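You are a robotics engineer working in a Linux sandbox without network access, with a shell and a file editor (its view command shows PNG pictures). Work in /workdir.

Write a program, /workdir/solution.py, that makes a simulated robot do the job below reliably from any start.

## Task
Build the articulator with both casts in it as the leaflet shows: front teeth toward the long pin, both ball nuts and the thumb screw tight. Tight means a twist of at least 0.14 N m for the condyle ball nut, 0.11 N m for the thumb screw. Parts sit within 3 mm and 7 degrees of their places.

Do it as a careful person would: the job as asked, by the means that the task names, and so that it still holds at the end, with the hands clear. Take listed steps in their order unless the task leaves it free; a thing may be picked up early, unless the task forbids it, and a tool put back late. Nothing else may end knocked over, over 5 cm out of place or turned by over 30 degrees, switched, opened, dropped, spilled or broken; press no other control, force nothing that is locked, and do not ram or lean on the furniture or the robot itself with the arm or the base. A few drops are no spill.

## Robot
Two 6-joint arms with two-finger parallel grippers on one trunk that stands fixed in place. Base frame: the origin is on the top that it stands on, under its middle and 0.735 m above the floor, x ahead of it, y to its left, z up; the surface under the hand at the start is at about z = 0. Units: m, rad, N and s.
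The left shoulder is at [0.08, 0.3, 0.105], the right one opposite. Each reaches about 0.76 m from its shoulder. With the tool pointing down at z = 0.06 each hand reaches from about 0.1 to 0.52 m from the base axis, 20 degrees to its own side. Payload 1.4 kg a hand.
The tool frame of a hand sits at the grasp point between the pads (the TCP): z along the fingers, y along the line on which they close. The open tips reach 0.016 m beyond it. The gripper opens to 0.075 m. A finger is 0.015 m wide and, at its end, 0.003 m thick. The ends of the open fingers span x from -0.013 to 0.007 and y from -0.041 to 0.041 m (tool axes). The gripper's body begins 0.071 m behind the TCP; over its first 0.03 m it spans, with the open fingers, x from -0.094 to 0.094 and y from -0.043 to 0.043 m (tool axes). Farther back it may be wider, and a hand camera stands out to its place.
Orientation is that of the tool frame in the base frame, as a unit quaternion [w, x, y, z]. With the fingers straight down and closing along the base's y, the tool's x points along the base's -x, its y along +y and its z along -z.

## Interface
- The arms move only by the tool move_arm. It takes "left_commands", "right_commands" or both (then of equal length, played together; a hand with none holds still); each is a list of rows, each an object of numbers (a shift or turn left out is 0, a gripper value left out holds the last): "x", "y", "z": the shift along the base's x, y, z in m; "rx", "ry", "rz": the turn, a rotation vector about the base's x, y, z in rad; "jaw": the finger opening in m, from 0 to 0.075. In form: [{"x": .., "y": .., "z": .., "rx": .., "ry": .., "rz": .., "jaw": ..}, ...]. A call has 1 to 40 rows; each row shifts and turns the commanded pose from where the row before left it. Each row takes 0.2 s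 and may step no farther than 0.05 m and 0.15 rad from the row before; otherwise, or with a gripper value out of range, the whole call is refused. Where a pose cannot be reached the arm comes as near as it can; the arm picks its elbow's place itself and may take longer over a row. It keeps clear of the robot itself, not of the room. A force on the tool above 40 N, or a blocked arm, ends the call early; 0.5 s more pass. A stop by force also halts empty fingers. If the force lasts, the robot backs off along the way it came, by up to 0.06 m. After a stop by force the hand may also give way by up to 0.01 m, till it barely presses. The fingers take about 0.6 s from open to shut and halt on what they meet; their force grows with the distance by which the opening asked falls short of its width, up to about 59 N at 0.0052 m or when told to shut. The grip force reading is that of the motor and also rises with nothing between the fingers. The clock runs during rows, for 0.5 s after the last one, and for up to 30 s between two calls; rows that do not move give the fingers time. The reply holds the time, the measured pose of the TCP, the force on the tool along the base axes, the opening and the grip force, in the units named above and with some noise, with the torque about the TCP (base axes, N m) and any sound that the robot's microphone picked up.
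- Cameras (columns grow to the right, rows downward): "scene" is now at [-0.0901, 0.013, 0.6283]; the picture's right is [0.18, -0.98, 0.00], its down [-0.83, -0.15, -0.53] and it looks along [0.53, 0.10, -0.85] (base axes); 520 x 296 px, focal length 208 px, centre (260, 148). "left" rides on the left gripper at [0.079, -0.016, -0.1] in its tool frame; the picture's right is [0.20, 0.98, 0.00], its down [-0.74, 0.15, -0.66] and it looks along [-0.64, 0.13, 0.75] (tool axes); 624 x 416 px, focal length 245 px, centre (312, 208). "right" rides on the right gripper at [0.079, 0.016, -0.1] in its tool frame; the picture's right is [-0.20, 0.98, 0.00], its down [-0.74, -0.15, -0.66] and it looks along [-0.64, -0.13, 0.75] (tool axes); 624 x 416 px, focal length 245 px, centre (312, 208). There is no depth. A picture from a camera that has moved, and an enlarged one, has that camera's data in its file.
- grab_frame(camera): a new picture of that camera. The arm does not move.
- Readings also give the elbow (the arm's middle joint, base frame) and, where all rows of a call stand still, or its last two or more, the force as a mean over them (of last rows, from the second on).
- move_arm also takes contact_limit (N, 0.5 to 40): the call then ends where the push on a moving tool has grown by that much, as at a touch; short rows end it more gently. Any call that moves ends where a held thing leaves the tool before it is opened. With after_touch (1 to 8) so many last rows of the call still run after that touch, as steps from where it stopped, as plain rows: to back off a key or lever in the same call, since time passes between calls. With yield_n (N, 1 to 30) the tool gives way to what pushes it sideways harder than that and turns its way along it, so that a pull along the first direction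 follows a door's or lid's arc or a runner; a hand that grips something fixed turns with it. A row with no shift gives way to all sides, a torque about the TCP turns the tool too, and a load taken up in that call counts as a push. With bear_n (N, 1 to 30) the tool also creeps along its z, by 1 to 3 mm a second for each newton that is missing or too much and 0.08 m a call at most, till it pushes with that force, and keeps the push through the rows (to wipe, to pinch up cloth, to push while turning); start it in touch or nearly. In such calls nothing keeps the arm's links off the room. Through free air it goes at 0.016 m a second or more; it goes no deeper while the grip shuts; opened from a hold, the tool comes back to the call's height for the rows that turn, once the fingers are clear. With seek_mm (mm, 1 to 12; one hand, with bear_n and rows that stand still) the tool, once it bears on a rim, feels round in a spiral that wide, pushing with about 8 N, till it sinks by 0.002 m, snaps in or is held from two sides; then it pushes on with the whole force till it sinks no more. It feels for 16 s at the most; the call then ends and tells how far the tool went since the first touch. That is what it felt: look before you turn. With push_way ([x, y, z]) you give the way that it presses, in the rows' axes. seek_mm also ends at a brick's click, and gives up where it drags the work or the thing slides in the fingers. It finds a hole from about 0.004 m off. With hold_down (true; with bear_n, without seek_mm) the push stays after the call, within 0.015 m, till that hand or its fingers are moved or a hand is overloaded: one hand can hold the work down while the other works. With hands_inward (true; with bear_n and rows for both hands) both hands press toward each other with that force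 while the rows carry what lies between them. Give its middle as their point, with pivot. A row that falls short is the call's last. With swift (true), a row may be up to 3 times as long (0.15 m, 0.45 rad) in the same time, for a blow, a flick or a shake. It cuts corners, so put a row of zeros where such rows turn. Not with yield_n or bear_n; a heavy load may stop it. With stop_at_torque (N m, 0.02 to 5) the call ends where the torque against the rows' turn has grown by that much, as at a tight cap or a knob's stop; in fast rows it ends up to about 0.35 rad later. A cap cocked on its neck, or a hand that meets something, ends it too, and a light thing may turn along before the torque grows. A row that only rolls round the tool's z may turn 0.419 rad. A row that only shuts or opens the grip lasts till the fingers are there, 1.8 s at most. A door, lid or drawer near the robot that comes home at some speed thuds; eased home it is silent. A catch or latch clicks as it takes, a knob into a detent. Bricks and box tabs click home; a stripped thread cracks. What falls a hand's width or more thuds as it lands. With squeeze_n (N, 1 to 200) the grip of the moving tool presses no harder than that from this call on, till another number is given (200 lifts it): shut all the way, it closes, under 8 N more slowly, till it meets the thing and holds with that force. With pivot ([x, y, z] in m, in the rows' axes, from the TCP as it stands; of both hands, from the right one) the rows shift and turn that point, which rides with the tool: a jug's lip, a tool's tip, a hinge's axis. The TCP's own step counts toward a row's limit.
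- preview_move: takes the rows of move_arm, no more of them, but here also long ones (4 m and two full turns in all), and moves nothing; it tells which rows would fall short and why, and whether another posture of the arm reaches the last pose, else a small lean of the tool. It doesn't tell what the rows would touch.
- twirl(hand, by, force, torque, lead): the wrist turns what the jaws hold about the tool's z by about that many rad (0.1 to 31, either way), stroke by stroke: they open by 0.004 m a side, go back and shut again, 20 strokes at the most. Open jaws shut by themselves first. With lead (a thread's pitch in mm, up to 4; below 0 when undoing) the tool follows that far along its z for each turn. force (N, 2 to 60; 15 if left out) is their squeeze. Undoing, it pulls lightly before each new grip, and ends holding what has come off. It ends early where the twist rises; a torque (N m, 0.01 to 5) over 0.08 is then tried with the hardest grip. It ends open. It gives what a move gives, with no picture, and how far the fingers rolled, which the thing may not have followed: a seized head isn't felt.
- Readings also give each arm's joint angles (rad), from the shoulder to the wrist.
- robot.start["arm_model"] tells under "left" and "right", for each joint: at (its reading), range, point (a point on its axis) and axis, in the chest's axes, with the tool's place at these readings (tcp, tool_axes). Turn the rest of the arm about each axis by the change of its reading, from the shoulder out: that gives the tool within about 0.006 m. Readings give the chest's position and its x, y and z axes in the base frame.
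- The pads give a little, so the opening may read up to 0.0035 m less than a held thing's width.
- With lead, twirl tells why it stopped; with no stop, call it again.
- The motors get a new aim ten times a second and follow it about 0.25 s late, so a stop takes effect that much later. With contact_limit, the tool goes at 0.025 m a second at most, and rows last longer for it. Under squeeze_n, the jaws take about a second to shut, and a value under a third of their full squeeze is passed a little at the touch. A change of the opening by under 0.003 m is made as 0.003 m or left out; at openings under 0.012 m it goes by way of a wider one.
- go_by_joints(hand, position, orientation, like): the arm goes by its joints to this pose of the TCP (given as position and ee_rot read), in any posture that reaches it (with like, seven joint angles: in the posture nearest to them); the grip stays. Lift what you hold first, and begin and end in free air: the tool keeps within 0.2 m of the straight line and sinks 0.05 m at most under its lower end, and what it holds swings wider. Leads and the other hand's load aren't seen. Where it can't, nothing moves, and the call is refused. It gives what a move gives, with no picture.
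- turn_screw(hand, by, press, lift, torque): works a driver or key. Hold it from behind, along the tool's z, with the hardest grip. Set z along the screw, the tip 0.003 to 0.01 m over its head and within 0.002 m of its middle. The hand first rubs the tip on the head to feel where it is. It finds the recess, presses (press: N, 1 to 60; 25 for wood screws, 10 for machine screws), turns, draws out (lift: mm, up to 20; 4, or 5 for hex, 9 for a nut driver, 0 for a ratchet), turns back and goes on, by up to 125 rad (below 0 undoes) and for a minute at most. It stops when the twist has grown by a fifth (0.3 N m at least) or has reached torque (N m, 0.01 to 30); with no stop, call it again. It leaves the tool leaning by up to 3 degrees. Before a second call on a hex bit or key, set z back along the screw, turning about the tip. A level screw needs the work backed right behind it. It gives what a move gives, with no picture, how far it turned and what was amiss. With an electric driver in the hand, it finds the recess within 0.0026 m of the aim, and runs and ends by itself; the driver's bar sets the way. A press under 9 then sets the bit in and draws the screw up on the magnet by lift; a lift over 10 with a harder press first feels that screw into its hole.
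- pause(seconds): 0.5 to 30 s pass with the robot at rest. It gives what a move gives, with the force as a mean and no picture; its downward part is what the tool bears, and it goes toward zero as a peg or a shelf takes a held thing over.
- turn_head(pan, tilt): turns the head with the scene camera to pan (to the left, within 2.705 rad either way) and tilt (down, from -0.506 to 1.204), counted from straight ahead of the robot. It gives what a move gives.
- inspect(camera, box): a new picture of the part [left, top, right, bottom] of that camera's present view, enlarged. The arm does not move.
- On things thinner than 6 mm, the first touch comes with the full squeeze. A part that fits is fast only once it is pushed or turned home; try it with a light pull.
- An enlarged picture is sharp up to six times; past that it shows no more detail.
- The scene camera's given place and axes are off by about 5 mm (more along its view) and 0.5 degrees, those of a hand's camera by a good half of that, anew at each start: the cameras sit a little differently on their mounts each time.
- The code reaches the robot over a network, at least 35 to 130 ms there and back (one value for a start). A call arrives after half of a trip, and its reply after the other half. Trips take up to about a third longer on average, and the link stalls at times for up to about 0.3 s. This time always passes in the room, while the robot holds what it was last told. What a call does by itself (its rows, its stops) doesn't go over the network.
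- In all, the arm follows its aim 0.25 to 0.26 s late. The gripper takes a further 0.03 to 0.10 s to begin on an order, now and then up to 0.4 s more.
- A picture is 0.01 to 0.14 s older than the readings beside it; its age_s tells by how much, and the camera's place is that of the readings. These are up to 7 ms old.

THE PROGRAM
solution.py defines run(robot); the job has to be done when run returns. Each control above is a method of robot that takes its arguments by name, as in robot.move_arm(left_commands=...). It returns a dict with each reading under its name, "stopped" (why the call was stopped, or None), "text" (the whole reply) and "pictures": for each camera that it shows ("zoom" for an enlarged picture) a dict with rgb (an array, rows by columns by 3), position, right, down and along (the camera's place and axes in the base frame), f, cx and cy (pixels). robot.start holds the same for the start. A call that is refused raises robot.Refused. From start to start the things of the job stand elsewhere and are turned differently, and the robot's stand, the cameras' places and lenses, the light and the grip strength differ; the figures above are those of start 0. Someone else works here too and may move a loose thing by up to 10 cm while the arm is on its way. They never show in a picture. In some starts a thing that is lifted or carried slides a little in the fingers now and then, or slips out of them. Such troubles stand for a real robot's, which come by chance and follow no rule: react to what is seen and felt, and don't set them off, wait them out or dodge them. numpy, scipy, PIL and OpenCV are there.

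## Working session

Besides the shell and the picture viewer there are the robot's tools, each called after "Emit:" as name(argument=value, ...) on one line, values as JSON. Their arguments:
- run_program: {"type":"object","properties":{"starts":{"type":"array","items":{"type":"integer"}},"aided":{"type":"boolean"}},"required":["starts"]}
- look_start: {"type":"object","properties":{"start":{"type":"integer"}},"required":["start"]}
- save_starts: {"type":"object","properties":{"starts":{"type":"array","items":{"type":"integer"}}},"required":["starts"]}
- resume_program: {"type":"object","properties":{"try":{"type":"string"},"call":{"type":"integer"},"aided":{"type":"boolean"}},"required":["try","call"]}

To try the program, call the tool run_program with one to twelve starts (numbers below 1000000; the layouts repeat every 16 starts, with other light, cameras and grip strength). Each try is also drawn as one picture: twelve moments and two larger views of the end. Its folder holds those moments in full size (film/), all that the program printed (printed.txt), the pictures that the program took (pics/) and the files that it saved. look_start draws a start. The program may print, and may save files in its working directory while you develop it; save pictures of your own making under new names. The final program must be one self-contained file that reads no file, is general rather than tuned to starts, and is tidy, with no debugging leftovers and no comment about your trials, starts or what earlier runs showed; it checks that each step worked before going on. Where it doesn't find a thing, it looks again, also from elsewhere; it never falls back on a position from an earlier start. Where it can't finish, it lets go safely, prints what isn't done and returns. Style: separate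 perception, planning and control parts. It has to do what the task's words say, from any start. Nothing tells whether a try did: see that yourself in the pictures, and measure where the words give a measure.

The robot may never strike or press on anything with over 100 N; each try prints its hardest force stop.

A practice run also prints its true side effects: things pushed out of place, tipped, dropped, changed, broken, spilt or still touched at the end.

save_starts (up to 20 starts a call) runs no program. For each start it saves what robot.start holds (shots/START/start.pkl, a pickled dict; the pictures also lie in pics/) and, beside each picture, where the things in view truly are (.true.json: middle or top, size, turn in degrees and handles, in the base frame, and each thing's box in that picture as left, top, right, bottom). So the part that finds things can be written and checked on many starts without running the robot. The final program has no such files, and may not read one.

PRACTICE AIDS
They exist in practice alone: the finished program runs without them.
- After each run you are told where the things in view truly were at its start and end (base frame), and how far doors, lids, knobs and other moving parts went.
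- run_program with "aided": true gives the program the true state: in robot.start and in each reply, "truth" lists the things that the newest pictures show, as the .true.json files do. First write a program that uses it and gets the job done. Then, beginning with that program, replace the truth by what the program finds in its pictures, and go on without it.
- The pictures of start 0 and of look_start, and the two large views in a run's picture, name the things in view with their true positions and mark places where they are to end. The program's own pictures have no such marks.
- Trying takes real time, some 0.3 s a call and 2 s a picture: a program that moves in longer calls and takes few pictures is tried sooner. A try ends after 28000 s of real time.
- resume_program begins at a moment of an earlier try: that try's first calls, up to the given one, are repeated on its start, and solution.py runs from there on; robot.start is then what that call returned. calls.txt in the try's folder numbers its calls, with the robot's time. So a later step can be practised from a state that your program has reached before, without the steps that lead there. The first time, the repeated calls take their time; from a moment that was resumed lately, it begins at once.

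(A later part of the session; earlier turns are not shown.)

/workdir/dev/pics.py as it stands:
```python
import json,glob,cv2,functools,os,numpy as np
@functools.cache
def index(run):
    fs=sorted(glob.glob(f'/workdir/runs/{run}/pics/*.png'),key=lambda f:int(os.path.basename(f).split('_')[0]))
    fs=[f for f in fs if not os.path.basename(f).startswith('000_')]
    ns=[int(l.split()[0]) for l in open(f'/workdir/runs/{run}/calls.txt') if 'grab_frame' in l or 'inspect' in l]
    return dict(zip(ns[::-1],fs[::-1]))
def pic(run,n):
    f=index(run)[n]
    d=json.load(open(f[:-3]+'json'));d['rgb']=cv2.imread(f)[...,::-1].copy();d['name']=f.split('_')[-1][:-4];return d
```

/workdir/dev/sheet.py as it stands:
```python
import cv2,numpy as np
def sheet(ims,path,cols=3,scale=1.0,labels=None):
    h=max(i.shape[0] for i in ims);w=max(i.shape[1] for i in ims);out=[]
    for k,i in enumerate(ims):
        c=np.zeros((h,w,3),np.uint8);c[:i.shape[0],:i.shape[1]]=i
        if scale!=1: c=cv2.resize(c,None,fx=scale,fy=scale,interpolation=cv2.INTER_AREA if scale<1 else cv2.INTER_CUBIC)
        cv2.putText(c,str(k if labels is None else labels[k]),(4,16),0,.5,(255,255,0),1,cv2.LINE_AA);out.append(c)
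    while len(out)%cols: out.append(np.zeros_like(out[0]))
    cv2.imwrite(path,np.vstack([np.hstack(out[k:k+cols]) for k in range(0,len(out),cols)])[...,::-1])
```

View /workdir/runs/036_start107/film.png

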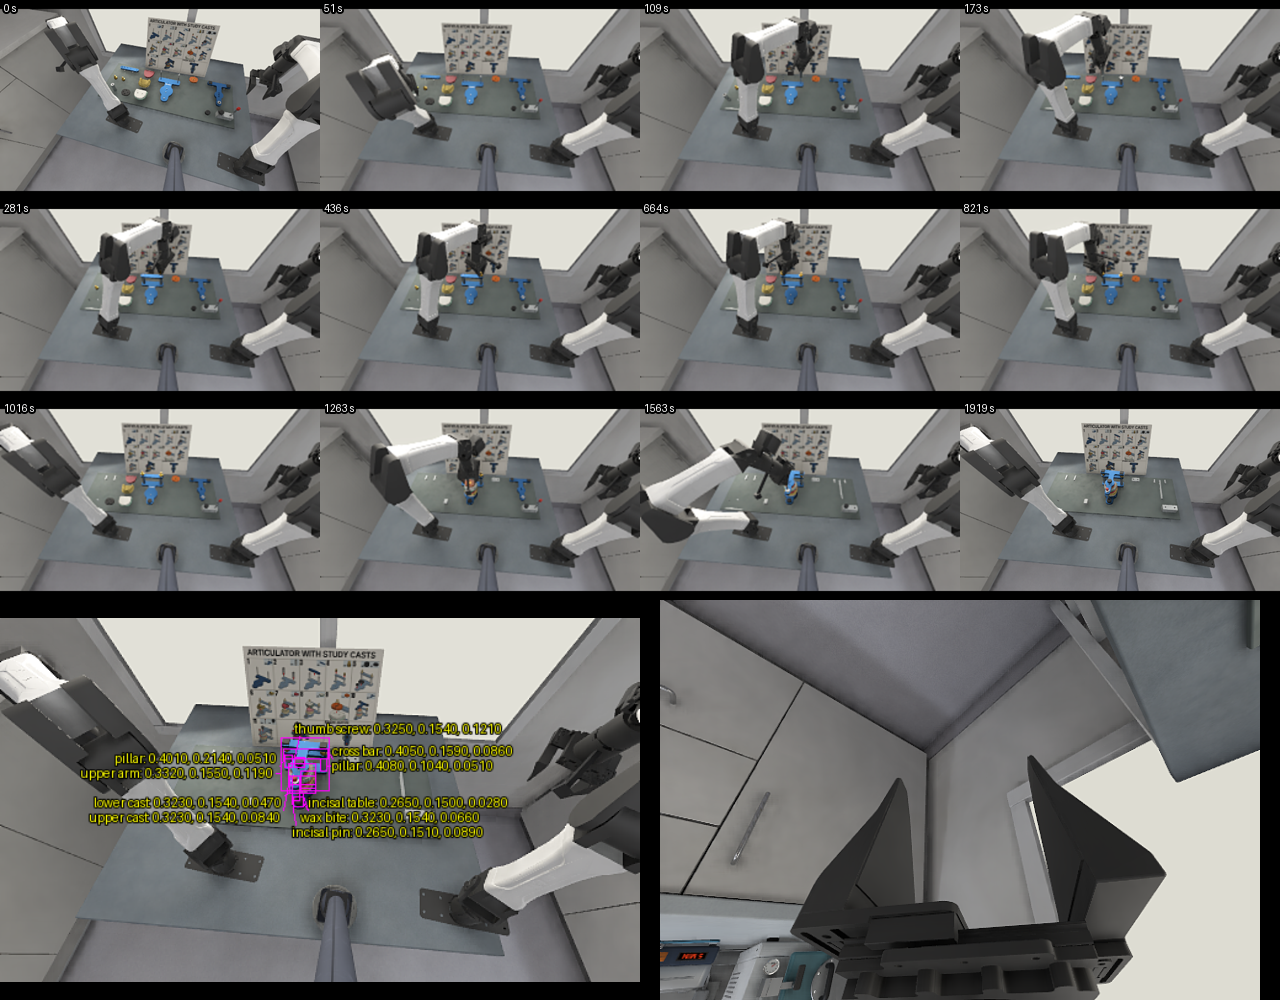

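```bash
cd /workdir/dev; cat parts_time.py; echo ----; cat seq.py | head -60; echo ----; cat sh2.py | head -40; ls src; wc -l src/*.py; ls ../runs/036_start107/pics | wc -l; ls ../runs/036_start107/pics | head
```

```text
import sys
for run in sys.argv[1:]:
    L=[l.split() for l in open(f'/workdir/runs/{run}/calls.txt') if l[0].isdigit()]
    st=[i for i in range(1,len(L)) if L[i][3]=='preview_move' and L[i-1][3]!='preview_move']+[len(L)-1]
    print(run[-2:],' '.join(f"{L[a][0]}:{float(L[b][1])-float(L[a][1]):.0f}" for a,b in zip(st,st[1:])))
----
import sys
run,a,b=sys.argv[1],int(sys.argv[2]),int(sys.argv[3])
L={int(l.split()[0]):l.split() for l in open(f'/workdir/runs/{run}/calls.txt') if l[0].isdigit()}
print(''.join(L[n][3][0] if L[n][3]!='grab_frame' else f' {n}({float(L[n][1]):.0f})g' for n in range(a,min(b,max(L))+1)))
----
"""sh2.py cols scale run:n ... raw pictures"""
import sys;sys.path.insert(0,'/workdir/dev')
from pics import *
from sheet import sheet
A=[a.split(':') for a in sys.argv[3:]]
sheet([(((pic(r,int(n))['rgb']/255.)**.75)*255).astype(np.uint8)[::-1,::-1] for r,n in A],'/tmp/o.jpg',int(sys.argv[1]),float(sys.argv[2]),[f'{r[-2:]}:{n}' for r,n in A])
a_geometry.py
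b_solids.py
c_parts.py
d_tracker.py
e_hand.py
f_search.py
g_scene.py
h_plan.py
i_arm.py
i_fit.py
i_screw.py
j_job.py
   217 src/a_geometry.py
   143 src/b_solids.py
   253 src/c_parts.py
   432 src/d_tracker.py
   110 src/e_hand.py
   100 src/f_search.py
   478 src/g_scene.py
   435 src/h_plan.py
   138 src/i_arm.py
   193 src/i_fit.py
   131 src/i_screw.py
   221 src/j_job.py
  2851 total
1124
000_left.json
000_left.png
000_right.json
000_right.png
000_scene.json
000_scene.png
005_scene.json
005_scene.png
006_zoom.json
006_zoom.png
```

```bash
cd /workdir/dev; grep -n "stopped short" -B25 -A10 lib.py | head -150
```

```text
2191-    LEEWAY = np.r_[np.full(3, 10 * MM), np.full(3, 4 * DEG)]
2192-
2193-    def __init__(self, robot, hand, planner):
2194-        self.robot, self.hand, self.planner = robot, hand, planner
2195-        self.aim, self.reply = hand.read, None
2196-        self.sag = self.free_sag = np.zeros(6)
2197-
2198-    def take(self, reply):
2199-        self.reply = reply
2200-        for hand in self.planner.scene.hands:
2201-            hand.update(reply)
2202-
2203-    def send(self, rows, **options):
2204-        """Plays rows; it is a mishap if they end early, or if the load is lost."""
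2205-        hand, load = self.hand, self.hand.load
2206-        for first in range(0, len(rows), 40):
2207-            options[hand.side + "_commands"] = rows[first:first + 40]
2208-            self.take(self.robot.move_arm(**options))
2209-            ended = self.reply["stopped"] or "out of reach" in self.reply["text"]
2210-            if ended:
2211-                self.aim = hand.read
2212-            if load and hand.width < hand.load_width - 4 * MM:
2213-                self.planner.scene.lose(load)
2214-                raise Mishap(f"the {load.name} slipped out of the fingers")
2215-            if ended:
2216:                raise Mishap(f"the {hand.side} arm stopped short")
2217-
2218-    def follow(self, reads, jaw=None, **options):
2219-        """Goes through poses that are given as they will be read."""
2220-        rows = []
2221-        for T in reads:
2222-            change = difference(self.aim, T)
2223-            count = math.ceil(max(norm(change[:3]) / self.STRIDE, norm(change[3:]) / self.TURN, 1))
2224-            rows += [row_of(change / count) for _ in range(count)]
2225-            self.aim = T
2226-        if jaw is not None:
```

```bash
cd /workdir/dev; for s in 98 99 100 101 102 103 104 105 106 107 108 109; do python3 parts_time.py 036_start$s; done; cat src/j_job.py
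```

```text
98 30:64 88:59 142:60 193:346 401:342 607:50 653:62 704:58 760:59 812:54 855:54 902:58 956:74 1020:348
99 45:57 99:56 153:57 201:20 220:331 432:344 661:59 717:48 759:77 825:55 873:47 912:62 965:60 1012:90 1090:346
00 37:73 101:71 167:55 214:337 433:319 647:88 722:61 774:50 825:46 867:49 909:70 966:81 1033:75 1096:339
01 30:78 97:69 158:64 210:346 420:356 634:72 692:51 735:56 787:55 834:149 949:57 994:82 1053:95 1122:323
02 36:66 93:81 158:64 212:366 441:333 645:55 700:64 754:68 817:62 870:60 919:57 967:94 1033:80 1106:358
03 31:67 89:66 145:68 195:384 404:357 618:59 669:63 715:22 740:67 789:55 836:79 899:53 946:62 1001:78 1068:350
04 26:61 81:67 143:63 195:312 380:314 579:50 624:44 662:46 708:53 754:48 793:63 843:78 901:75 966:375
05 36:59 90:64 150:67 201:316 394:338 604:48 648:54 692:57 747:57 795:57 840:56 887:73 940:80 1007:329
06 49:64 111:70 174:68 230:371 471:332 689:65 740:58 788:41 833:53 878:278 1070:46 1112:59 1161:85 1226:85 1302:360
07 35:105 121:57 175:55 219:357 442:352 664:48 705:50 747:62 804:51 847:49 886:60 935:129 1026:86 1087:86 1153:330
08 33:64 95:116 195:62 246:342 466:307 655:56 710:52 754:53 810:49 853:59 905:58 953:69 1006:77 1076:361
09 32:73 90:90 165:64 214:14 227:394 461:365 685:88 757:64 804:59 856:52 899:48 937:61 982:88 1042:94 1119:350


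# =============================================================================================
# The job
# =============================================================================================

class Job:
    PARK = {"left": (1.15, 0.1, 1.55, 1.2, 0, 0), "right": (-0.5, 0.1, 1.55, 1.2, 0, 0)}
    TRIES, MISHAPS = 12, 24

    def __init__(self, robot):
        self.robot = robot
        hands = [Hand(side, robot.start) for side in ("left", "right")]
        self.scene = Scene(robot, hands)
        self.planner = Planner(self.scene)
        self.arms = {hand: Arm(robot, hand, self.planner) for hand in hands}
        self.chance, self.sought, self.mishaps = np.random.default_rng(0), set(), 0

    def park(self, hand):
        goal = hand.chain.forward(self.PARK[hand.side])
        if not near(difference(hand.read, goal), 20, 20, 8):
            self.arms[hand].travel(goal)

    def look_at(self, hand, point):
        self.park(self.scene.other(hand))
        self.arms[hand].travel(self.planner.lookout(hand, point), None if hand.load else WIDEST)
        return self.scene.look(hand)

    def stations(self):
        return apply(self.scene.board.T, [[-0.02, y, 0] for y in (-0.12, -0.28, 0.05, 0.2, 0.33)])

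    def nearest_hand(self, point):
        return min(self.scene.hands, key=lambda h: norm(h.chain.foot - point) + bool(h.load))

    def survey(self):
        """Finds the board by the scene camera, and the kit by that and by the hands' cameras."""
        scene = self.scene
        for hand, arm in self.arms.items():
            scene.calibrate(hand, self.robot.start["pictures"][hand.side])
            way = [hand.read, self.planner.raised(hand, hand.read, 0.19, 20 * MM),
                   hand.chain.forward(self.PARK[hand.side])]
            arm.follow(self.planner.by_joints(hand.chain, way)[::-2][::-1])
        for pan, tilt in ((0.2, 1.0), (0.45, 0.85), (-0.05, 1.15)):
            self.robot.turn_head(pan=pan, tilt=tilt)
            view = scene.overview(grid(np.eye(4), *scene.WORK_AREA, 0.2))
            if scene.find_board(view):
                break
        else:
            raise Unfinished("the articulator's base was not found")
        scene.find_kit(view)
        left, right = scene.hands
        for hand, point in zip((right, right, left, left, left), self.stations()):
            with contextlib.suppress(Mishap):
                fit = self.look_at(hand, point)
                if fit.trusted:
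                    scene.find_kit(fit.views[0])

    def find(self, part):
        """Looks for a missing thing: round where it was last seen, and then all over the board."""
        scene, points, seen = self.scene, list(self.stations()), 0.0
        if part.cov is not None:
            last = part.middle * [1, 1, 0]
            ring = [last + 0.07 * rot_z(a)[0] for a in np.arange(3) * math.tau / 3]
            points = [last] + ring + sorted(points, key=lambda p: norm(p - last))
        for looks, point in enumerate(points + list(self.stations() - [0.08, 0, 0]), 1):
            aside = self.chance.uniform(-0.015, 0.015, 3)
            with contextlib.suppress(Mishap):
                fit = self.look_at(self.nearest_hand(point), point + aside)
                seen = scene.find_stray(fit.views[0], part, point, seen * part.pose_known)
                if fit.trusted:
                    scene.find_kit(fit.views[0])
            if part.pose_known and (seen >= scene.SURE or looks >= 4):
                break

    def reconsider(self, part):
        """Takes a fresh look at a part that gave trouble, in case it lies another way up."""
        if part in self.scene.things() and part.parent not in self.arms:
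            point = part.middle * [1, 1, 0]
            aside = self.chance.uniform(-0.03, 0.03, 3)
            fit = self.look_at(self.nearest_hand(point), point + aside)
            self.scene.find_stray(fit.views[0], part, point)

    def take_stock(self, part):
        """Finds the base and the part at all costs; other missing things get one search each."""
        scene = self.scene
        for thing in [scene.base, scene.holder, part] + scene.parts:
            needed = thing in (scene.base, part)
            if not thing.pose_known and (needed or thing not in self.sought):
                self.find(thing)
                self.sought.add(thing)
            if needed and not thing.pose_known:
                raise Unfinished(f"the {thing.name} was not found")

    def pick(self, part, failed):
        """Takes a part up for fitting; or moves it, or one in its way, to make that possible."""
        for twin in (t for t in self.scene.things() if t.kind is part.kind and t.parent is None):
            if stands(twin.T) and not stands(part.T):
                part.stand_in(twin)
        for hand in self.arms:
            self.park(hand)
        move = self.planner.next_move(part, failed)
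        if not move and part.kind is PILLAR and not stands(part.T):
            part.reverse()
            move = self.planner.next_move(part, failed)
        if not move:
            raise Mishap(f"no hand can bring the {part.name} to its place")
        taken, grasp, berth = move
        arm = self.arms[grasp.hand]
        try:
            Picking(self.scene, arm, taken, grasp).run()
        finally:
            if taken is part and part.pose_known:
                failed.append(grasp)
        if berth:
            SettingDown(self.scene, arm, berth).run()

    def place(self, part):
        Fitting(self.scene, self.arms[part.parent]).run()

    def tighten(self, part):
        hand, *stroke = self.planner.sweep(part)
        self.park(self.scene.other(hand))
        Screwing(self.scene, self.arms[hand], part, *stroke).run()

    def put_back(self, arm):
        """Sets a hand's load down at the first berth that works; failing that, where it is."""
        base = self.scene.base
        for berth in self.planner.berths(arm.hand.load):
            with contextlib.suppress(Mishap):
                arm.withdraw()
                SettingDown(self.scene, arm, berth).run()
            if arm.hand.load and not base.pose_known:
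                self.find(base)
            if not arm.hand.load:
                return
            if not base.pose_known:
                break
        arm.unload()
        arm.withdraw(2 * Planner.LIFT)

    def recover(self):
        """Frees both hands after a mishap: what they hold goes back, and they rise clear."""
        for hand, arm in self.arms.items():
            with contextlib.suppress(Mishap):
                if not hand.load and arm.reply[hand.side + "_grip_force"] > 3:
                    arm.grip(min(WIDEST, hand.width + RELEASE))
                arm.withdraw()
                if hand.load and self.scene.base.pose_known:
                    self.put_back(arm)

    def loose_bearer(self, part):
        """The part under this one, if that has left its place and bears nothing else."""
        scene = self.scene
        bearer = scene.named(part.kind.on)
        if bearer is scene.parts[scene.parts.index(part) - 1] and not scene.is_seated(bearer):
            return bearer
        return None

    def mount(self, part):
        """Fits one part, and tightens it if it has a thread; tries again after a mishap."""
        scene, failed = self.scene, []
        for attempt in range(self.TRIES):
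            try:
                if attempt:
                    self.reconsider(part)
                self.take_stock(part)
                if bearer := self.loose_bearer(part):
                    if part.parent is scene.base:
                        self.pick(part, failed)
                    if part.parent in self.arms:
                        self.put_back(self.arms[part.parent])
                    self.mount(bearer)
                if not scene.is_seated(part) and part.parent not in self.arms:
                    self.pick(part, failed)
                if part.parent in self.arms:
                    self.place(part)
                if scene.is_seated(part) and not self.loose_bearer(part):
                    if part.kind.thread and not part.tight:
                        self.tighten(part)
                    return
            except Mishap as mishap:
                print(f"Trying again: {mishap}.")
                self.recover()
                self.mishaps += 1
                if self.mishaps >= self.MISHAPS:
                    break
        raise Unfinished(f"the {part.name} could not be fitted")

    def build(self):
        for part in self.scene.parts:
            self.mount(part)

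    def stand_back(self):
        """Lets go of anything still held, and takes both hands away from the work."""
        for hand, arm in self.arms.items():
            with contextlib.suppress(Mishap):
                if hand.load:
                    self.put_back(arm)
                arm.withdraw()
                self.park(hand)

    def report(self):
        scene = self.scene
        if scene.base.pose_known:
            scene.review()
        for part in scene.parts:
            if not scene.is_seated(part):
                print(f"Not done: the {part.name} is not in its place.")
            elif part.kind.thread and not part.tight:
                print(f"Not done: the {part.name} is not tight.")


def run(robot):
    job = Job(robot)
    try:
        job.survey()
        job.build()
    except (Unfinished, Mishap, robot.Refused) as reason:
        print(f"Stopped: {reason}.")
    job.stand_back()
    job.report()
```

```bash
cd /workdir/dev; cat src/i_arm.py src/i_fit.py src/i_screw.py
```

```text
# =============================================================================================
# Control
# =============================================================================================

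def near(change, across, along, angle):
    """Whether a difference of poses is within so many mm level and upright, and degrees."""
    return (norm(change[:2]) <= across * MM and abs(change[2]) <= along * MM
            and norm(change[3:]) <= angle * DEG)


class Arm:
    """Moves one hand.

    The soft joints leave the tool off its command by `sag`, which is learnt on the way, and by
    what their friction holds back.  `aim` is the pose that would be read without that friction.
    """

    STRIDE, TURN = 35 * MM, 0.145
    SHAKE = np.array([2, 2, 2, 4, 4, 4]) * 1e-3
    FADING = (6, -5, 4, -3, 2, -1, 0, 0, 0)
    LEEWAY = np.r_[np.full(3, 10 * MM), np.full(3, 4 * DEG)]

    def __init__(self, robot, hand, planner):
        self.robot, self.hand, self.planner = robot, hand, planner
        self.aim, self.reply = hand.read, None
        self.sag = self.free_sag = np.zeros(6)

    def take(self, reply):
        self.reply = reply
        for hand in self.planner.scene.hands:
            hand.update(reply)

    def send(self, rows, **options):
        """Plays rows; it is a mishap if they end early, or if the load is lost."""
        hand, load = self.hand, self.hand.load
        for first in range(0, len(rows), 40):
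            options[hand.side + "_commands"] = rows[first:first + 40]
            self.take(self.robot.move_arm(**options))
            ended = self.reply["stopped"] or "out of reach" in self.reply["text"]
            if ended:
                self.aim = hand.read
            if load and hand.width < hand.load_width - 4 * MM:
                self.planner.scene.lose(load)
                raise Mishap(f"the {load.name} slipped out of the fingers")
            if ended:
                raise Mishap(f"the {hand.side} arm stopped short")

    def follow(self, reads, jaw=None, **options):
        """Goes through poses that are given as they will be read."""
        rows = []
        for T in reads:
            change = difference(self.aim, T)
            count = math.ceil(max(norm(change[:3]) / self.STRIDE, norm(change[3:]) / self.TURN, 1))
            rows += [row_of(change / count) for _ in range(count)]
            self.aim = T
        if jaw is not None:
            rows[0]["jaw"] = float(jaw)
        self.send(rows, **options)

    def learn_sag(self, free):
        """Takes a miss as sag, as far as it exceeds the scatter of such moves.

        Near the work something may be in the way, so there it stays near the sag in free air.
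        """
        miss, scatter = difference(self.aim, self.hand.read), (3 if free else 0.8) * MM
        sag = self.sag + miss * (1 - 0.6 / (1 + (norm(miss[:3]) / (2 * scatter)) ** 2))
        if free:
            self.free_sag = sag
        sag = np.clip(sag, self.free_sag - self.LEEWAY, self.free_sag + self.LEEWAY)
        self.aim, self.sag = moved(self.aim, sag - self.sag), sag

    def line(self, read, stride=8 * MM):
        change = difference(self.aim, read)
        count = math.ceil(max(norm(change[:3]) / stride, norm(change[3:]) / 0.06, 1))
        return [between(self.aim, read, k / count) for k in range(1, count + 1)]

    def shaking(self, read):
        """A fading tremble of all the joints, which frees them from their friction."""
        chain = self.hand.chain
        q = chain.joints(read)
        J = chain.jacobian(q)[:3]
        swing = min((self.SHAKE * s for s in itertools.product((1, -1), repeat=6)),
                    key=lambda s: norm(J @ s))
        return [chain.forward(q + size * swing) for size in self.FADING]

    def grip(self, opening, **options):
        self.send([{"jaw": float(opening)}, {}], **options)

    def move(self, T, stride=8 * MM):
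        """Goes straight to a true pose."""
        read = self.hand.reading_for(T)
        self.follow(self.line(read, stride) + [read])

    def settle(self, T, across, along, angle, tries=3):
        """Goes straight to a true pose in free air, and comes to rest within these bounds of it."""
        for _ in range(tries):
            read = self.hand.reading_for(T)
            self.follow(self.line(read) + self.shaking(read))
            self.learn_sag(free=False)
            if near(difference(self.hand.T, T), across, along, angle):
                break

    def travel(self, read, jaw=None):
        """Goes round what is in the way, to a pose given as it will be read."""
        hand = self.hand
        way = self.planner.route(hand, hand.read, read, max(hand.width, jaw or 0.0))
        self.follow(way[:2] + way[3:-3:2] + way[2:][-3:] + [read], jaw)
        self.learn_sag(free=True)

    def withdraw(self, least=0.0):
        """Goes straight up till the fingertips and the load are clear of what is round them."""
        hand = self.hand
        points = [apply(f.T, f.shape.cloud[f.shape.cloud[:, 2] > 0]) for f in hand.fingers]
        points = np.concatenate(points + ([hand.load.cloud()] if hand.load else []))
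        rise = max(least, self.planner.headroom(points, hand.load))
        read = self.planner.raised(hand, hand.read, hand.read[2, 3] + rise, margin=0.04)
        for _ in range(2):
            self.follow(self.line(read) + [read])
            if near(difference(read, hand.read), 7, 7, 2.5):
                break
            self.learn_sag(free=True)

    def unload(self):
        """Lowers the load, as it lies in the fingers, onto whatever is under it, and lets go."""
        hand, scene = self.hand, self.planner.scene
        pieces = hand.fingers + [hand.wrist, hand.load]
        fall = min(lowest(b.shape, b.T) for b in pieces) - scene.floor(hand.load.middle)
        things = self.planner.standing(hand.load)
        for down in np.linspace(0, fall, 2 + int(abs(fall) / (2 * MM))):
            goal = shifted(hand.T, -down * UP)
            if self.planner.room(hand, goal, hand.width, things, hand.load) < MM:
                break
        scene.lose(hand.load)
        with contextlib.suppress(Mishap):
            self.move(goal, 4 * MM)
        self.grip(min(WIDEST, hand.width + RELEASE))


class Picking:
    """Takes a part up with a planned grasp, looking on the way."""

    def __init__(self, scene, arm, part, grasp):
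        self.scene, self.arm, self.hand, self.part, self.grasp = scene, arm, arm.hand, part, grasp
        self.planned = part.T

    def goal(self, height=0.0):
        return shifted(levelled(self.part.T) @ self.grasp.hold, height * UP)

    def look(self, may_be_hidden=False):
        part = self.part
        fit = self.scene.look(self.hand, part)
        excused = may_be_hidden and fit.trusted and self.scene.is_hidden(fit.views[-1], part)
        if not (self.scene.confirms(fit, part) or excused):
            self.scene.lose(part)
        if not part.pose_known or norm(part.position - self.planned[:3, 3]) > 10 * MM:
            raise Mishap(f"the {part.name} is not where it was")

    def run(self):
        arm, hand, part, grip = self.arm, self.hand, self.part, self.grasp.grip
        height = highest(part.shape, part.T) + 22 * MM - lowest(FINGERS[1], self.goal())
        above = arm.planner.raised(hand, hand.reading_for(self.goal()), self.goal(height)[2, 3])
        arm.travel(above, self.grasp.opening)
        self.look()
        arm.move(self.goal(height - 15 * MM))
        for lift in (4, 0, 0):
            arm.settle(self.goal(lift * MM), 1.0, 0.8 + lift, 0.7)
            self.look(may_be_hidden=True)
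            if near(difference(hand.T, self.goal()), 1.2, 1.0, 1.0):
                break
        arm.grip(0.0, squeeze_n=part.kind.squeeze)
        if not grip.fits(hand.width):
            arm.grip(self.grasp.opening)
            raise Mishap(f"the fingers missed the {part.name}")
        self.scene.take_up(hand, part, grip)
        arm.withdraw(Planner.LIFT)
        self.scene.look(hand, part)


class Fitting:
    """Brings the part that an arm holds down onto its seat."""

    HOVER, STIR = 3 * MM, 2.2 * MM
    RANGE_ERRORS = np.array([0, 0, -2, 2, -3.5, 3.5]) * MM

    def __init__(self, scene, arm):
        self.scene, self.arm, self.hand, self.part = scene, arm, arm.hand, arm.hand.load
        self.touch, self.rest = self.part.kind.travel, self.part.kind.thread
        self.leans, self.landing, self.offset = (0.0,), None, np.zeros(3)

    def seat(self):
        return self.scene.seat(self.part)

    def goal(self, height):
        """The hand's true pose with the part so high above its seat."""
        T = shifted(self.seat() @ self.landing, height * UP + self.offset)
        return T @ inverse(self.part.local)

    def height(self):
        return self.part.position[2] - self.seat()[2, 3]

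    def joint(self):
        cloud = self.part.shape.cloud
        low = apply(self.part.T, cloud[cloud[:, 2] < 40 * MM])
        return np.r_[low, low - 20 * MM * UP]

    def look(self, slide=0.5):
        scene = self.scene
        self.part.loosen(slide, 1.6 * slide)
        scene.base.loosen(0.5, 0.3)
        scene.named(self.part.kind.on).loosen(0.2, 0.3)
        fit = scene.look(self.hand, self.part, self.joint, overhead=True)
        if not fit.trusted or not scene.base.pose_known:
            scene.lose(scene.base)
            raise Mishap("the articulator is not where it was")

    def arrive(self):
        berth = Berth(self.seat(), self.touch, self.leans)
        self.landing = self.arm.planner.landing(self.hand, berth)
        self.arm.travel(self.hand.reading_for(self.goal(self.touch + Planner.ARRIVAL)))
        self.look(1.5)

    def align(self, height):
        """Lines the part up at a height; once it has entered, it is not forced over and over."""
        for k in range(4 if height > self.touch else 1):
            self.arm.settle(self.goal(height), 0.6, 1.6, 0.6)
            self.look()
            if near(difference(self.hand.T, self.goal(height)), 0.7 + 0.1 * k, 2.2, 0.9):
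                break

    def sink(self, height, stride=3 * MM, stir=0.0):
        """Goes down to a height and trembles; if asked, first feels round in so wide a spiral."""
        goal = self.goal(height)
        read = self.hand.reading_for(goal)
        astray = np.clip((self.hand.T - goal)[:3, 3] * [1, 1, 0], -stir, stir)
        spiral = [shifted(read, stir * (1 - k / 24) * rot_z(k * math.pi / 4)[0] - astray)
                  for k in range(24) if stir]
        self.arm.follow(self.arm.line(read, stride) + spiral + self.arm.shaking(read))
        self.look()

    def passes(self, ledge, stir):
        self.sink(ledge - 5 * MM, stir=stir)
        return self.height() < ledge - 2 * MM

    def get_past(self, ledge):
        """Lines the part up above a height at which it may catch, and sinks it below that.

        The camera may misjudge how far off a slender part is: later tries aim nearer and farther.
        """
        sight = unit((self.part.position - self.hand.camera.position) * [1, 1, 0])
        for attempt, error in enumerate(self.RANGE_ERRORS * (0.3 if self.part.kind.turns else 1)):
            self.offset = error * sight
            self.align(ledge + self.HOVER)
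            if any(self.passes(ledge, stir) for stir in (0.0, self.STIR)[:attempt + 1]):
                seen = (self.part.T - self.seat() @ self.landing)[:3, 3] @ sight
                self.offset = np.clip(seen, -abs(error), abs(error)) * sight
                return
            self.arm.move(shifted(self.hand.T, 6 * MM * UP))
        raise Mishap(f"the {self.part.name} doesn't go on")

    def bottom_out(self):
        for deeper, stir in ((2 * MM, 0.0), (5 * MM, 1.5 * MM)):
            if self.height() > self.rest + 0.7 * MM + stir:
                self.sink(self.rest - deeper, stir=stir)

    def lower(self):
        self.get_past(self.touch)
        while (before := self.height()) > self.rest + 16 * MM:
            aim = max(self.rest + 6 * MM, before - 22 * MM)
            self.sink(aim, 5 * MM)
            if (ledge := self.height()) > aim + 7 * MM:
                if not any(self.passes(ledge, size * self.STIR) for size in (1.0, 1.6)):
                    self.get_past(ledge)
        self.bottom_out()
        if self.height() > self.rest + 3.5 * MM:
            self.get_past(self.height())
            self.sink(self.rest - 2 * MM)

    def hand_over(self):
        self.scene.add_to_base(self.part)

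    def release(self):
        scene, arm, hand, part = self.scene, self.arm, self.hand, self.part
        arm.follow([between(arm.aim, hand.read, 0.7)])
        hand.load = None
        self.hand_over()
        arm.grip(min(WIDEST, hand.width + 1.5 * MM + RELEASE))
        arm.withdraw()
        if not scene.confirms(scene.look(hand, part, overhead=True), part):
            scene.lose(part)

    def run(self):
        self.arrive()
        self.lower()
        self.release()
        if not self.scene.is_seated(self.part):
            raise Mishap(f"the {self.part.name} doesn't sit right")


class SettingDown(Fitting):
    """Leaves the part that an arm holds at a berth, away from the articulator."""

    def __init__(self, scene, arm, berth):
        super().__init__(scene, arm)
        self.berth, self.touch, self.rest, self.leans = berth, berth.travel, 0.0, berth.leans

    def seat(self):
        return self.berth.T

    def height(self):
        shape = self.part.shape
        return lowest(shape, self.part.T) - lowest(shape, self.seat() @ self.landing)

    def lower(self):
        if self.touch > Berth.OPEN:
            super().lower()
        else:
            self.align(self.touch + self.HOVER)
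            self.bottom_out()

    def hand_over(self):
        self.part.parent, self.part.local = None, self.seat() @ upright(self.landing)
        if not self.part.kind.turns:
            self.part.local = self.seat()
        self.part.cov = recast(resting(3, 4, 0.4, 0.4), self.part.T[:3, :3])

    def run(self):
        self.arrive()
        self.lower()
        self.release()


class Screwing:
    """Runs a threaded part down in strokes about its own axis, and tightens it."""

    PITCH = 1.0 * MM
    LIGHT, HARDEST = 14.0, 200.0
    NEARLY_DOWN = 1.3 * MM
    HIGHER = 1.0 * MM
    FRICTION = 0.09

    def __init__(self, scene, arm, part, tilt, first, last):
        self.scene, self.arm, self.hand, self.part = scene, arm, arm.hand, part
        self.grip, self.tilt = part.kind.grips[0], tilt
        self.headings = np.linspace(first, last, 1 + math.ceil((first - last) / 0.135))
        self.opening = self.grip.width + 11 * MM
        self.sags, self.level = None, scene.height(part)

    def goal(self, heading):
        height = self.scene.seat(self.part)[2, 3] + self.level + self.HIGHER
        centre = pose(None, np.r_[self.part.position[:2], height])
        return centre @ holding(self.grip, heading, self.tilt)

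    def look(self):
        self.part.doubt(resting(0.2, 0.1, 1.0, 0.3))
        self.scene.base.loosen(0.7, 0.4)
        for rider in self.scene.riders(self.scene.base):
            if rider.kind.on != "base":
                rider.loosen(0.25, 0.3)
        fit = self.scene.look(self.hand, self.part, overhead=True)
        if not fit.trusted or not self.scene.base.pose_known:
            self.scene.lose(self.scene.base)
            raise Mishap("the articulator is not where it was")
        self.level = self.scene.height(self.part)

    def arrive(self):
        goal = self.goal(self.headings[-1])
        read = self.hand.reading_for(goal)
        above = self.arm.planner.raised(self.hand, read, goal[2, 3] + 35 * MM)
        self.arm.travel(above, self.opening)
        self.look()
        self.arm.move(self.goal(self.headings[-1]))

    def rehearse(self):
        """With open fingers, learns how the hand lies and sags along the stroke."""
        arm, hand = self.arm, self.hand
        stops, sags = [len(self.headings) - 1, len(self.headings) // 2, 0], []
        for start, stop in zip(stops[:1] + stops, stops):
            way = self.headings[stop:start + 1][::-1]
            arm.follow([hand.reading_for(self.goal(h)) for h in way])
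            self.look()
            arm.settle(self.goal(way[-1]), 0.8, 1.2, 0.7)
            sags.append(arm.sag)
        self.sags = np.polyfit(self.headings[stops], np.array(sags), 2)

    def turn(self, headings, pitch, rest=0):
        """Goes through these headings, sinking by the pitch for each whole turn."""
        reads = []
        for heading in headings:
            goal = shifted(self.goal(heading), pitch * (heading - self.headings[0]) / math.tau * UP)
            reads.append(moved(self.hand.reading_for(goal),
                               self.arm.sag - np.polyval(self.sags, heading)))
        self.arm.follow(reads + reads[-1:] * rest)

    def take_hold(self, squeeze):
        """Shuts the fingers at the start of the stroke, after mending any drift of the hand."""
        arm, hand, goal = self.arm, self.hand, self.goal(self.headings[0])
        miss, sag = difference(hand.T, goal), arm.sag
        if not near(miss, 8, 10, 5):
            raise Mishap(f"the fingers got caught beside the {self.part.name}")
        if not near(miss, 2.0, 1.6, 1.5):
            arm.settle(goal, 1.0, 1.2, 0.8, tries=2)
            self.sags[-1] += arm.sag - sag
        arm.grip(0.0, squeeze_n=squeeze)
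        if not self.grip.fits(hand.width):
            raise Mishap(f"the fingers missed the {self.part.name}")

    def stroke(self):
        self.take_hold(self.LIGHT)
        self.turn(self.headings[1:], self.PITCH)
        self.back()

    def back(self):
        self.arm.send([{"jaw": self.opening}])
        self.level = max(0.0, self.level - self.PITCH * np.ptp(self.headings) / math.tau)
        self.turn(self.headings[-2::-1], 0.0)

    def run_down(self):
        advance, idle = self.PITCH * np.ptp(self.headings) / math.tau, 0
        while (before := self.level) > self.NEARLY_DOWN:
            strokes = min(4, math.ceil((before - self.NEARLY_DOWN) / advance))
            for _ in range(strokes):
                self.stroke()
            self.look()
            idle = idle + strokes if self.level > before - 0.4 * strokes * advance else 0
            if idle >= 8:
                return

    def tighten(self):
        """Turns step by step with the hardest grip, till the twist is well over what is asked.

        Where the pads slip before that, a twist that stayed over it for some steps will do.
        """
        least, ample = np.array([1.1, 1.5]) * self.part.kind.torque + self.FRICTION
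        for _ in range(8):
            self.take_hold(self.HARDEST)
            heading, twists = self.headings[0], [0.0]
            while heading > self.headings[-1] and twists[-1] < ample:
                stride = (5 if twists[-1] < self.FRICTION + 0.05 else 2) * DEG
                way = np.maximum(heading - stride * np.arange(1, 3), self.headings[-1])
                self.turn(way, self.PITCH, rest=2)
                heading = way[-1]
                twists.append(self.arm.reply[self.hand.side + "_ft_torque"][2])
            if twists[-1] >= ample or np.convolve(twists, np.ones(4) / 4).max() >= least:
                self.turn([heading + 2 * DEG], self.PITCH)
                return True
            self.back()
            self.look()
        return False

    def run(self):
        self.arrive()
        self.rehearse()
        self.run_down()
        tight = self.tighten()
        self.arm.grip(self.opening)
        self.arm.withdraw()
        self.look()
        if not tight or self.level > 2 * MM:
            raise Mishap(f"the {self.part.name} is not down and tight")
        self.part.tight = True
```

```bash
cd /workdir/dev; python3 seq.py 036_start107 1 125; echo; echo; python3 seq.py 036_start107 880 1030; echo; sed -n 1,122p ../runs/036_start107/calls.txt | awk '{printf "%s:%s:%s ", $1,$2,substr($4,1,1)}'; echo; ls ../runs/036_start107/film; cat ../runs/036_start107/pics/0[4-5]*_left.json | head -30
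```

```text
mmt 4(7)giiiiiiiiim 15(19)giiim 20(22)giiimm 26(32)giim 30(36)gim 33(39)gmppppm 40(46)gimmm 45(53)gim 48(57)gimm 52(60)gim 55(67)giim 59(70)giimmm 65(79)giimm 70(85)giim 74(88)giim 78(93)giim 82(101)giim 86(109)giimm 91(115)giim 95(119)giim 99(123)giim 103(127)giim 107(131)giim 111(135)giimmm 117(140)giimppppm


mm 882(1221)giimppppppppm 895(1238)gimm 899(1242)gimmm 904(1251)gimm 908(1255)gim 911(1259)giimmm 917(1268)giim 921(1272)giim 925(1276)giimmm 931(1281)giimppppmm 941(1300)gimm 945(1305)gimmm 950(1313)gim 953(1316)gimmm 958(1321)gim 961(1326)giimmm 967(1335)giim 971(1339)giim 975(1342)giim 979(1346)giimmmmm 987(1357)giimmm 993(1367)giimmm 999(1375)giimmm 1005(1384)giim 1009(1388)giimmmm 1016(1393)giimmmm 1023(1409)gimppppm

1:3.4:m 2:6.1:m 3:7.3:t 4:7.4:g 5:7.5:i 6:7.6:i 7:7.7:i 8:7.8:i 9:7.9:i 10:8.0:i 11:8.1:i 12:8.2:i 13:8.3:i 14:18.5:m 15:18.6:g 16:19.4:i 17:19.6:i 18:19.8:i 19:22.4:m 20:22.4:g 21:23.2:i 22:23.4:i 23:23.6:i 24:27.5:m 25:31.8:m 26:31.9:g 27:32.8:i 28:33.0:i 29:35.5:m 30:35.6:g 31:36.3:i 32:38.6:m 33:38.7:g 34:41.8:m 35:42.6:p 36:42.7:p 37:42.8:p 38:42.9:p 39:45.6:m 40:45.7:g 41:46.0:i 42:47.5:m 43:50.7:m 44:53.3:m 45:53.4:g 46:53.8:i 47:56.6:m 48:56.7:g 49:57.1:i 50:58.7:m 51:60.3:m 52:60.4:g 53:60.8:i 54:66.7:m 55:66.8:g 56:67.1:i 57:67.2:i 58:70.2:m 59:70.3:g 60:70.6:i 61:70.7:i 62:73.5:m 63:76.2:m 64:78.8:m 65:78.9:g 66:79.2:i 67:79.3:i 68:82.1:m 69:84.7:m 70:84.8:g 71:85.1:i 72:85.2:i 73:88.4:m 74:88.5:g 75:88.8:i 76:89.0:i 77:92.6:m 78:92.7:g 79:93.0:i 80:93.1:i 81:101.1:m 82:101.2:g 83:101.5:i 84:101.6:i 85:109.2:m 86:109.3:g 87:109.6:i 88:109.8:i 89:112.5:m 90:115.2:m 91:115.3:g 92:115.6:i 93:115.7:i 94:118.9:m 95:119.0:g 96:119.3:i 97:119.5:i 98:123.0:m 99:123.2:g 100:123.5:i 101:123.6:i 102:127.2:m 103:127.3:g 104:127.6:i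 105:127.7:i 106:130.9:m 107:131.0:g 108:131.3:i 109:131.5:i 110:134.7:m 111:134.8:g 112:135.1:i 113:135.2:i 114:136.2:m 115:137.2:m 116:139.4:m 117:139.5:g 118:139.8:i 119:140.0:i 120:146.4:m 121:147.2:p 122:147.3:p 
00_0s.png
01_51s.png
02_109s.png
03_173s.png
04_281s.png
05_436s.png
06_664s.png
07_821s.png
08_1016s.png
09_1263s.png
10_1563s.png
11_1919s.png
{"position": [0.1385, 0.3866, 0.1773], "right": [-0.7414, 0.6693, -0.0482], "down": [0.3244, 0.4204, 0.8474], "along": [0.5875, 0.6126, -0.5288], "f": 245.3, "cx": 312.0, "cy": 208.0, "age_s": 0.021}{"position": [0.1359, 0.3839, 0.1399], "right": [-0.7309, 0.6808, -0.0464], "down": [0.3305, 0.4128, 0.8487], "along": [0.597, 0.6051, -0.5268], "f": 245.3, "cx": 312.0, "cy": 208.0, "age_s": 0.034}{"position": [0.1364, 0.3833, 0.1363], "right": [-0.7389, 0.6721, -0.0482], "down": [0.3235, 0.4166, 0.8496], "along": [0.5911, 0.6121, -0.5253], "f": 245.3, "cx": 312.0, "cy": 208.0, "age_s": 0.027}
```

```bash
cd /workdir/dev; python3 seq.py 036_start107 120 885; echo; echo; python3 seq.py 036_start107 1020 1350; echo; echo; python3 seq.py 036_start105 190 610
```

```text
mppppm 126(150)gimm 130(155)gimm 134(160)gimm 138(164)gim 141(169)giim 145(173)giim 149(176)giim 153(181)giim 157(185)giim 161(189)giim 165(193)giimmm 171(198)giimppppm 180(208)gimm 184(213)gimm 188(219)gimm 192(222)gimm 196(234)giimm 201(240)giim 205(243)giim 209(248)giimmm 215(252)giimppppm 224(263)gimm 228(268)gim 231(271)gimm 235(275)gim 238(282)giimmm 244(290)giimmm 250(299)giim 254(303)giimmm 260(308)giim 264(312)giimm 269(315)giimm 274(321)giimm 279(327)giimmmmmmmmmmmmmmmmmm 300(375)giimmmmmmmmmmmmmmmm 319(419)giimmmmmmmmmmmmmmmmmmm 341(470)giimmmmmmmmm 353(495)giimmmmmmmmmmmmmmm 371(519)giimmmmmmmmmmmmmmmm 390(545)giimmmmmmmmmmmmmmmm 409(572)giimmmmmmmmmmmmmmm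 427(596)giimmmmmmmm 438(608)giimppppppm 449(620)gimmmm 455(630)gim 458(633)gimm 462(637)gim 465(643)giim 469(647)giim 473(651)giimmm 479(656)giim 483(660)giimm 488(664)giimmm 494(672)giimmmm 501(684)giimmmmmmmmmmmmmmmmmm 522(732)giimmmmmmmmmmmmmmmm 541(775)giimmmmmmmmmmmmmmmmm 561(821)giimmmmmmmm 572(843)giimmmmmmmmmmmmmmm 590(867)giimmmmmmmmmmmmmmm 608(891)giimmmmmmmmmmmmmmmmm 628(920)giimmmmmmmmmmmmmmm 646(944)giimmmmmmmmmmm 660(960)giimppppppmm 672(980)gimm 676(985)gimm 680(988)gim 683(992)giim 687(996)giim 691(1000)giim 695(1004)giimmm 701(1008)giimppppm 710(1020)gimm 714(1024)gim 717(1027)gimm 721(1031)gim 724(1040)giimm 729(1046)giim 733(1050)giim 737(1054)giimmm 743(1059)giimppppppppppppm 760(1074)gimmmm 766(1084)gim 769(1088)gimm 773(1091)gim 776(1096)giimmm 782(1105)giim 786(1108)giim 790(1112)giim 794(1116)giimmm 800(1121)giimppppppppm 813(1136)gimm 817(1141)gimm 821(1147)gimm 825(1152)gim 828(1157)giimm 833(1164)giim 837(1168)giimmm 843(1172)giimppppm 852(1186)gimm 856(1192)gim 859(1195)gimm 863(1199)gim 866(1203)giimmm 872(1212)giim 876(1216)giimmm 882(1221)giim


mmm 1023(1409)gimppppmm 1032(1429)gimm 1036(1433)gimmm 1041(1442)gimmm 1046(1446)gim 1049(1451)giimmm 1055(1460)giim 1059(1464)giim 1063(1468)giim 1067(1473)giim 1071(1482)giimmmm 1078(1487)giimmm 1084(1494)gimppppmm 1093(1515)gimm 1097(1520)gimmm 1102(1528)gimm 1106(1532)gim 1109(1537)giimm 1114(1544)giimm 1119(1550)giim 1123(1554)giim 1127(1559)giim 1131(1563)giim 1135(1568)giim 1139(1572)giim 1143(1576)giimmm 1149(1581)giimppppppppppmm 1165(1602)gimmmm 1171(1611)gimmm 1176(1620)gimm 1180(1625)gimm 1184(1629)gim 1187(1634)giim 1191(1638)giim 1195(1642)giim 1199(1647)giimmm 1205(1651)giim 1209(1656)giimm 1214(1660)giimmm 1220(1669)giimm 1225(1675)giimmmmmmmmmmmmmmmmmm 1246(1724)giimmmmmmmmmmmmmmmm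 1265(1767)giimmmmmmmmmmmmmmmmm 1285(1813)giimmmmmmmmmmmmmmmm 1304(1856)giimmmm 1311(1868)giimmmmmmmmmmmmmmm 1329(1893)giimmmmmmmmmmmm 1344(1910)giimmmi


m 191(221)giimmm 197(225)giimppppm 206(238)gimm 210(243)gimmm 215(251)gim 218(254)gimm 222(257)gim 225(262)giim 229(266)giim 233(270)giimmm 239(274)giim 243(278)giimm 248(281)giimm 253(287)giimm 258(292)giimmmmmmmmmmmmmmmmmmm 280(342)giimmmmmmmmmmmmmmmm 299(384)giimmmmmmmmmmmmmmmmm 319(429)giimmmmmmmmmmmmmmmmmmmm 342(482)giimmmmmmmmmmmmmmm 360(505)giimmmmmmmmmmmmmmm 378(528)giimmmmmmmmm 390(541)giimppppppm 401(554)gimm 405(559)gim 408(562)gimm 412(565)gim 415(571)giimmm 421(580)giim 425(583)giimmm 431(588)giim 435(591)giimm 440(595)giimmm 446(603)giimm 451(609)giimmmmmmmmmmmmmmmmm 471(654)giimmmmmmmmmmmmmmmmmm 492(701)giimmmmmmmmmmmmmmmmmmmm 515(754)giimmmmmmmmmmmmmm 532(791)giimmmmmmmmmmmmmmm 550(814)giimmmmmmmmmmmmmmmmm 570(843)giimmmmmmmmmmmmmmmm 589(868)giimmmmmmmm 600(880)giimppppppm
```

```bash
cd /workdir/dev; export OMP_NUM_THREADS=1; sed -n 955,1090p ../runs/036_start107/calls.txt | awk '$4=="move_arm"{printf "%s:%s ", $1,$2}'; echo; for n in 958 961 967 971 975 979 987 993 999 1005 1009 1016 1023 1046 1049 1055 1059 1063 1067 1071 1078 1084; do echo $n $(cat ../runs/036_start107/pics/${n}_*.json | cut -c1-170); done; python3 sh2.py 3 0.8 036_start107:961 036_start107:967 036_start107:971 036_start107:975 036_start107:979 036_start107:987
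```

```text
955:1318.2 956:1319.8 957:1321.0 960:1325.5 964:1329.5 965:1332.2 966:1334.8 970:1338.5 974:1342.2 978:1346.3 982:1349.6 983:1350.8 984:1352.0 985:1353.1 986:1357.1 990:1361.4 991:1364.0 992:1366.6 996:1370.1 997:1372.7 998:1375.3 1002:1378.6 1003:1381.2 1004:1383.8 1008:1387.7 1012:1389.2 1013:1390.4 1014:1391.8 1015:1393.0 1019:1394.7 1020:1403.7 1021:1405.9 1022:1409.3 1025:1416.5 1030:1426.4 1031:1428.6 1034:1430.1 1035:1433.1 1038:1436.2 1039:1438.8 1040:1441.4 1043:1443.5 1044:1445.2 1045:1446.4 1048:1451.0 1052:1455.1 1053:1457.7 1054:1460.3 1058:1464.1 1062:1468.4 1066:1472.6 1070:1481.5 1074:1483.5 1075:1484.7 1076:1486.1 1077:1487.3 1081:1489.8 1082:1490.8 1083:1493.9 1086:1502.1 
958 {"position": [0.3591, -0.0135, 0.104], "right": [-0.2962, 0.9484, -0.1139], "down": [0.4225, 0.237, 0.8748], "along": [0.8566, 0.211, -0.4708], "f": 981.2, "cx": 332.0, "
961
967 {"position": [0.3561, -0.0128, 0.1285], "right": [-0.288, 0.9506, -0.116], "down": [0.4262, 0.2358, 0.8734], "along": [0.8576, 0.2022, -0.473], "f": 981.2, "cx": 328.0, "
971 {"position": [-0.0898, 0.0143, 0.6289], "right": [0.1998, -0.9798, 0.0], "down": [-0.824, -0.168, -0.5411], "along": [0.5302, 0.1081, -0.841], "f": 1167.5, "cx": 351.8, "
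975
979
987
993
999
1005 {"position": [0.2791, -0.1189, 0.0792], "right": [0.2423, 0.9575, -0.1564], "down": [0.2547, 0.0928, 0.9626], "along": [0.9362, -0.2731, -0.2214], "f": 593.3, "cx": 308.4
1009 {"position": [0.2786, -0.1193, 0.0787], "right": [0.2436, 0.9562, -0.1627], "down": [0.2466, 0.1011, 0.9638], "along": [0.938, -0.2749, -0.2111], "f": 245.3, "cx": 312.0,
1016
1023
1046
1049 {"position": [-0.0897, 0.0143, 0.6289], "right": [0.1998, -0.9798, 0.0], "down": [-0.824, -0.168, -0.541], "along": [0.5301, 0.1081, -0.841], "f": 1006.5, "cx": -59.0, "c
1055 {"position": [-0.0897, 0.0143, 0.6289], "right": [0.1998, -0.9798, 0.0], "down": [-0.824, -0.168, -0.541], "along": [0.5301, 0.1081, -0.841], "f": 1005.4, "cx": -71.4, "c
1059 {"position": [0.2729, -0.1165, 0.0593], "right": [0.2652, 0.9394, -0.2171], "down": [0.1199, 0.1912, 0.9742], "along": [0.9567, -0.2844, -0.062], "f": 245.3, "cx": 312.0,
1063
1067 {"position": [-0.0897, 0.0143, 0.6289], "right": [0.1998, -0.9798, 0.0], "down": [-0.824, -0.168, -0.541], "along": [0.5301, 0.1081, -0.841], "f": 1024.2, "cx": -77.5, "c
1071 {"position": [-0.0897, 0.0143, 0.6289], "right": [0.1998, -0.9798, 0.0], "down": [-0.824, -0.168, -0.541], "along": [0.5301, 0.1081, -0.841], "f": 1025.5, "cx": -78.0, "c
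1078 {"position": [-0.0898, 0.0143, 0.6289], "right": [0.1998, -0.9798, 0.0], "down": [-0.824, -0.168, -0.5411], "along": [0.5302, 0.1081, -0.841], "f": 1081.1, "cx": -96.3, "
1084 {"position": [0.2446, -0.2122, 0.2683], "right": [-0.1557, 0.9874, 0.0277], "down": [0.6524, 0.0817, 0.7535], "along": [0.7417, 0.1354, -0.6569], "f": 245.3, "cx": 312.0,cat: '../runs/036_start107/pics/961_*.json': No such file or directory
cat: '../runs/036_start107/pics/975_*.json': No such file or directory
cat: '../runs/036_start107/pics/979_*.json': No such file or directory
cat: '../runs/036_start107/pics/987_*.json': No such file or directory
cat: '../runs/036_start107/pics/993_*.json': No such file or directory
cat: '../runs/036_start107/pics/999_*.json': No such file or directory
cat: '../runs/036_start107/pics/1016_*.json': No such file or directory
cat: '../runs/036_start107/pics/1023_*.json': No such file or directory
cat: '../runs/036_start107/pics/1046_*.json': No such file or directory
cat: '../runs/036_start107/pics/1063_*.json': No such file or directory
```

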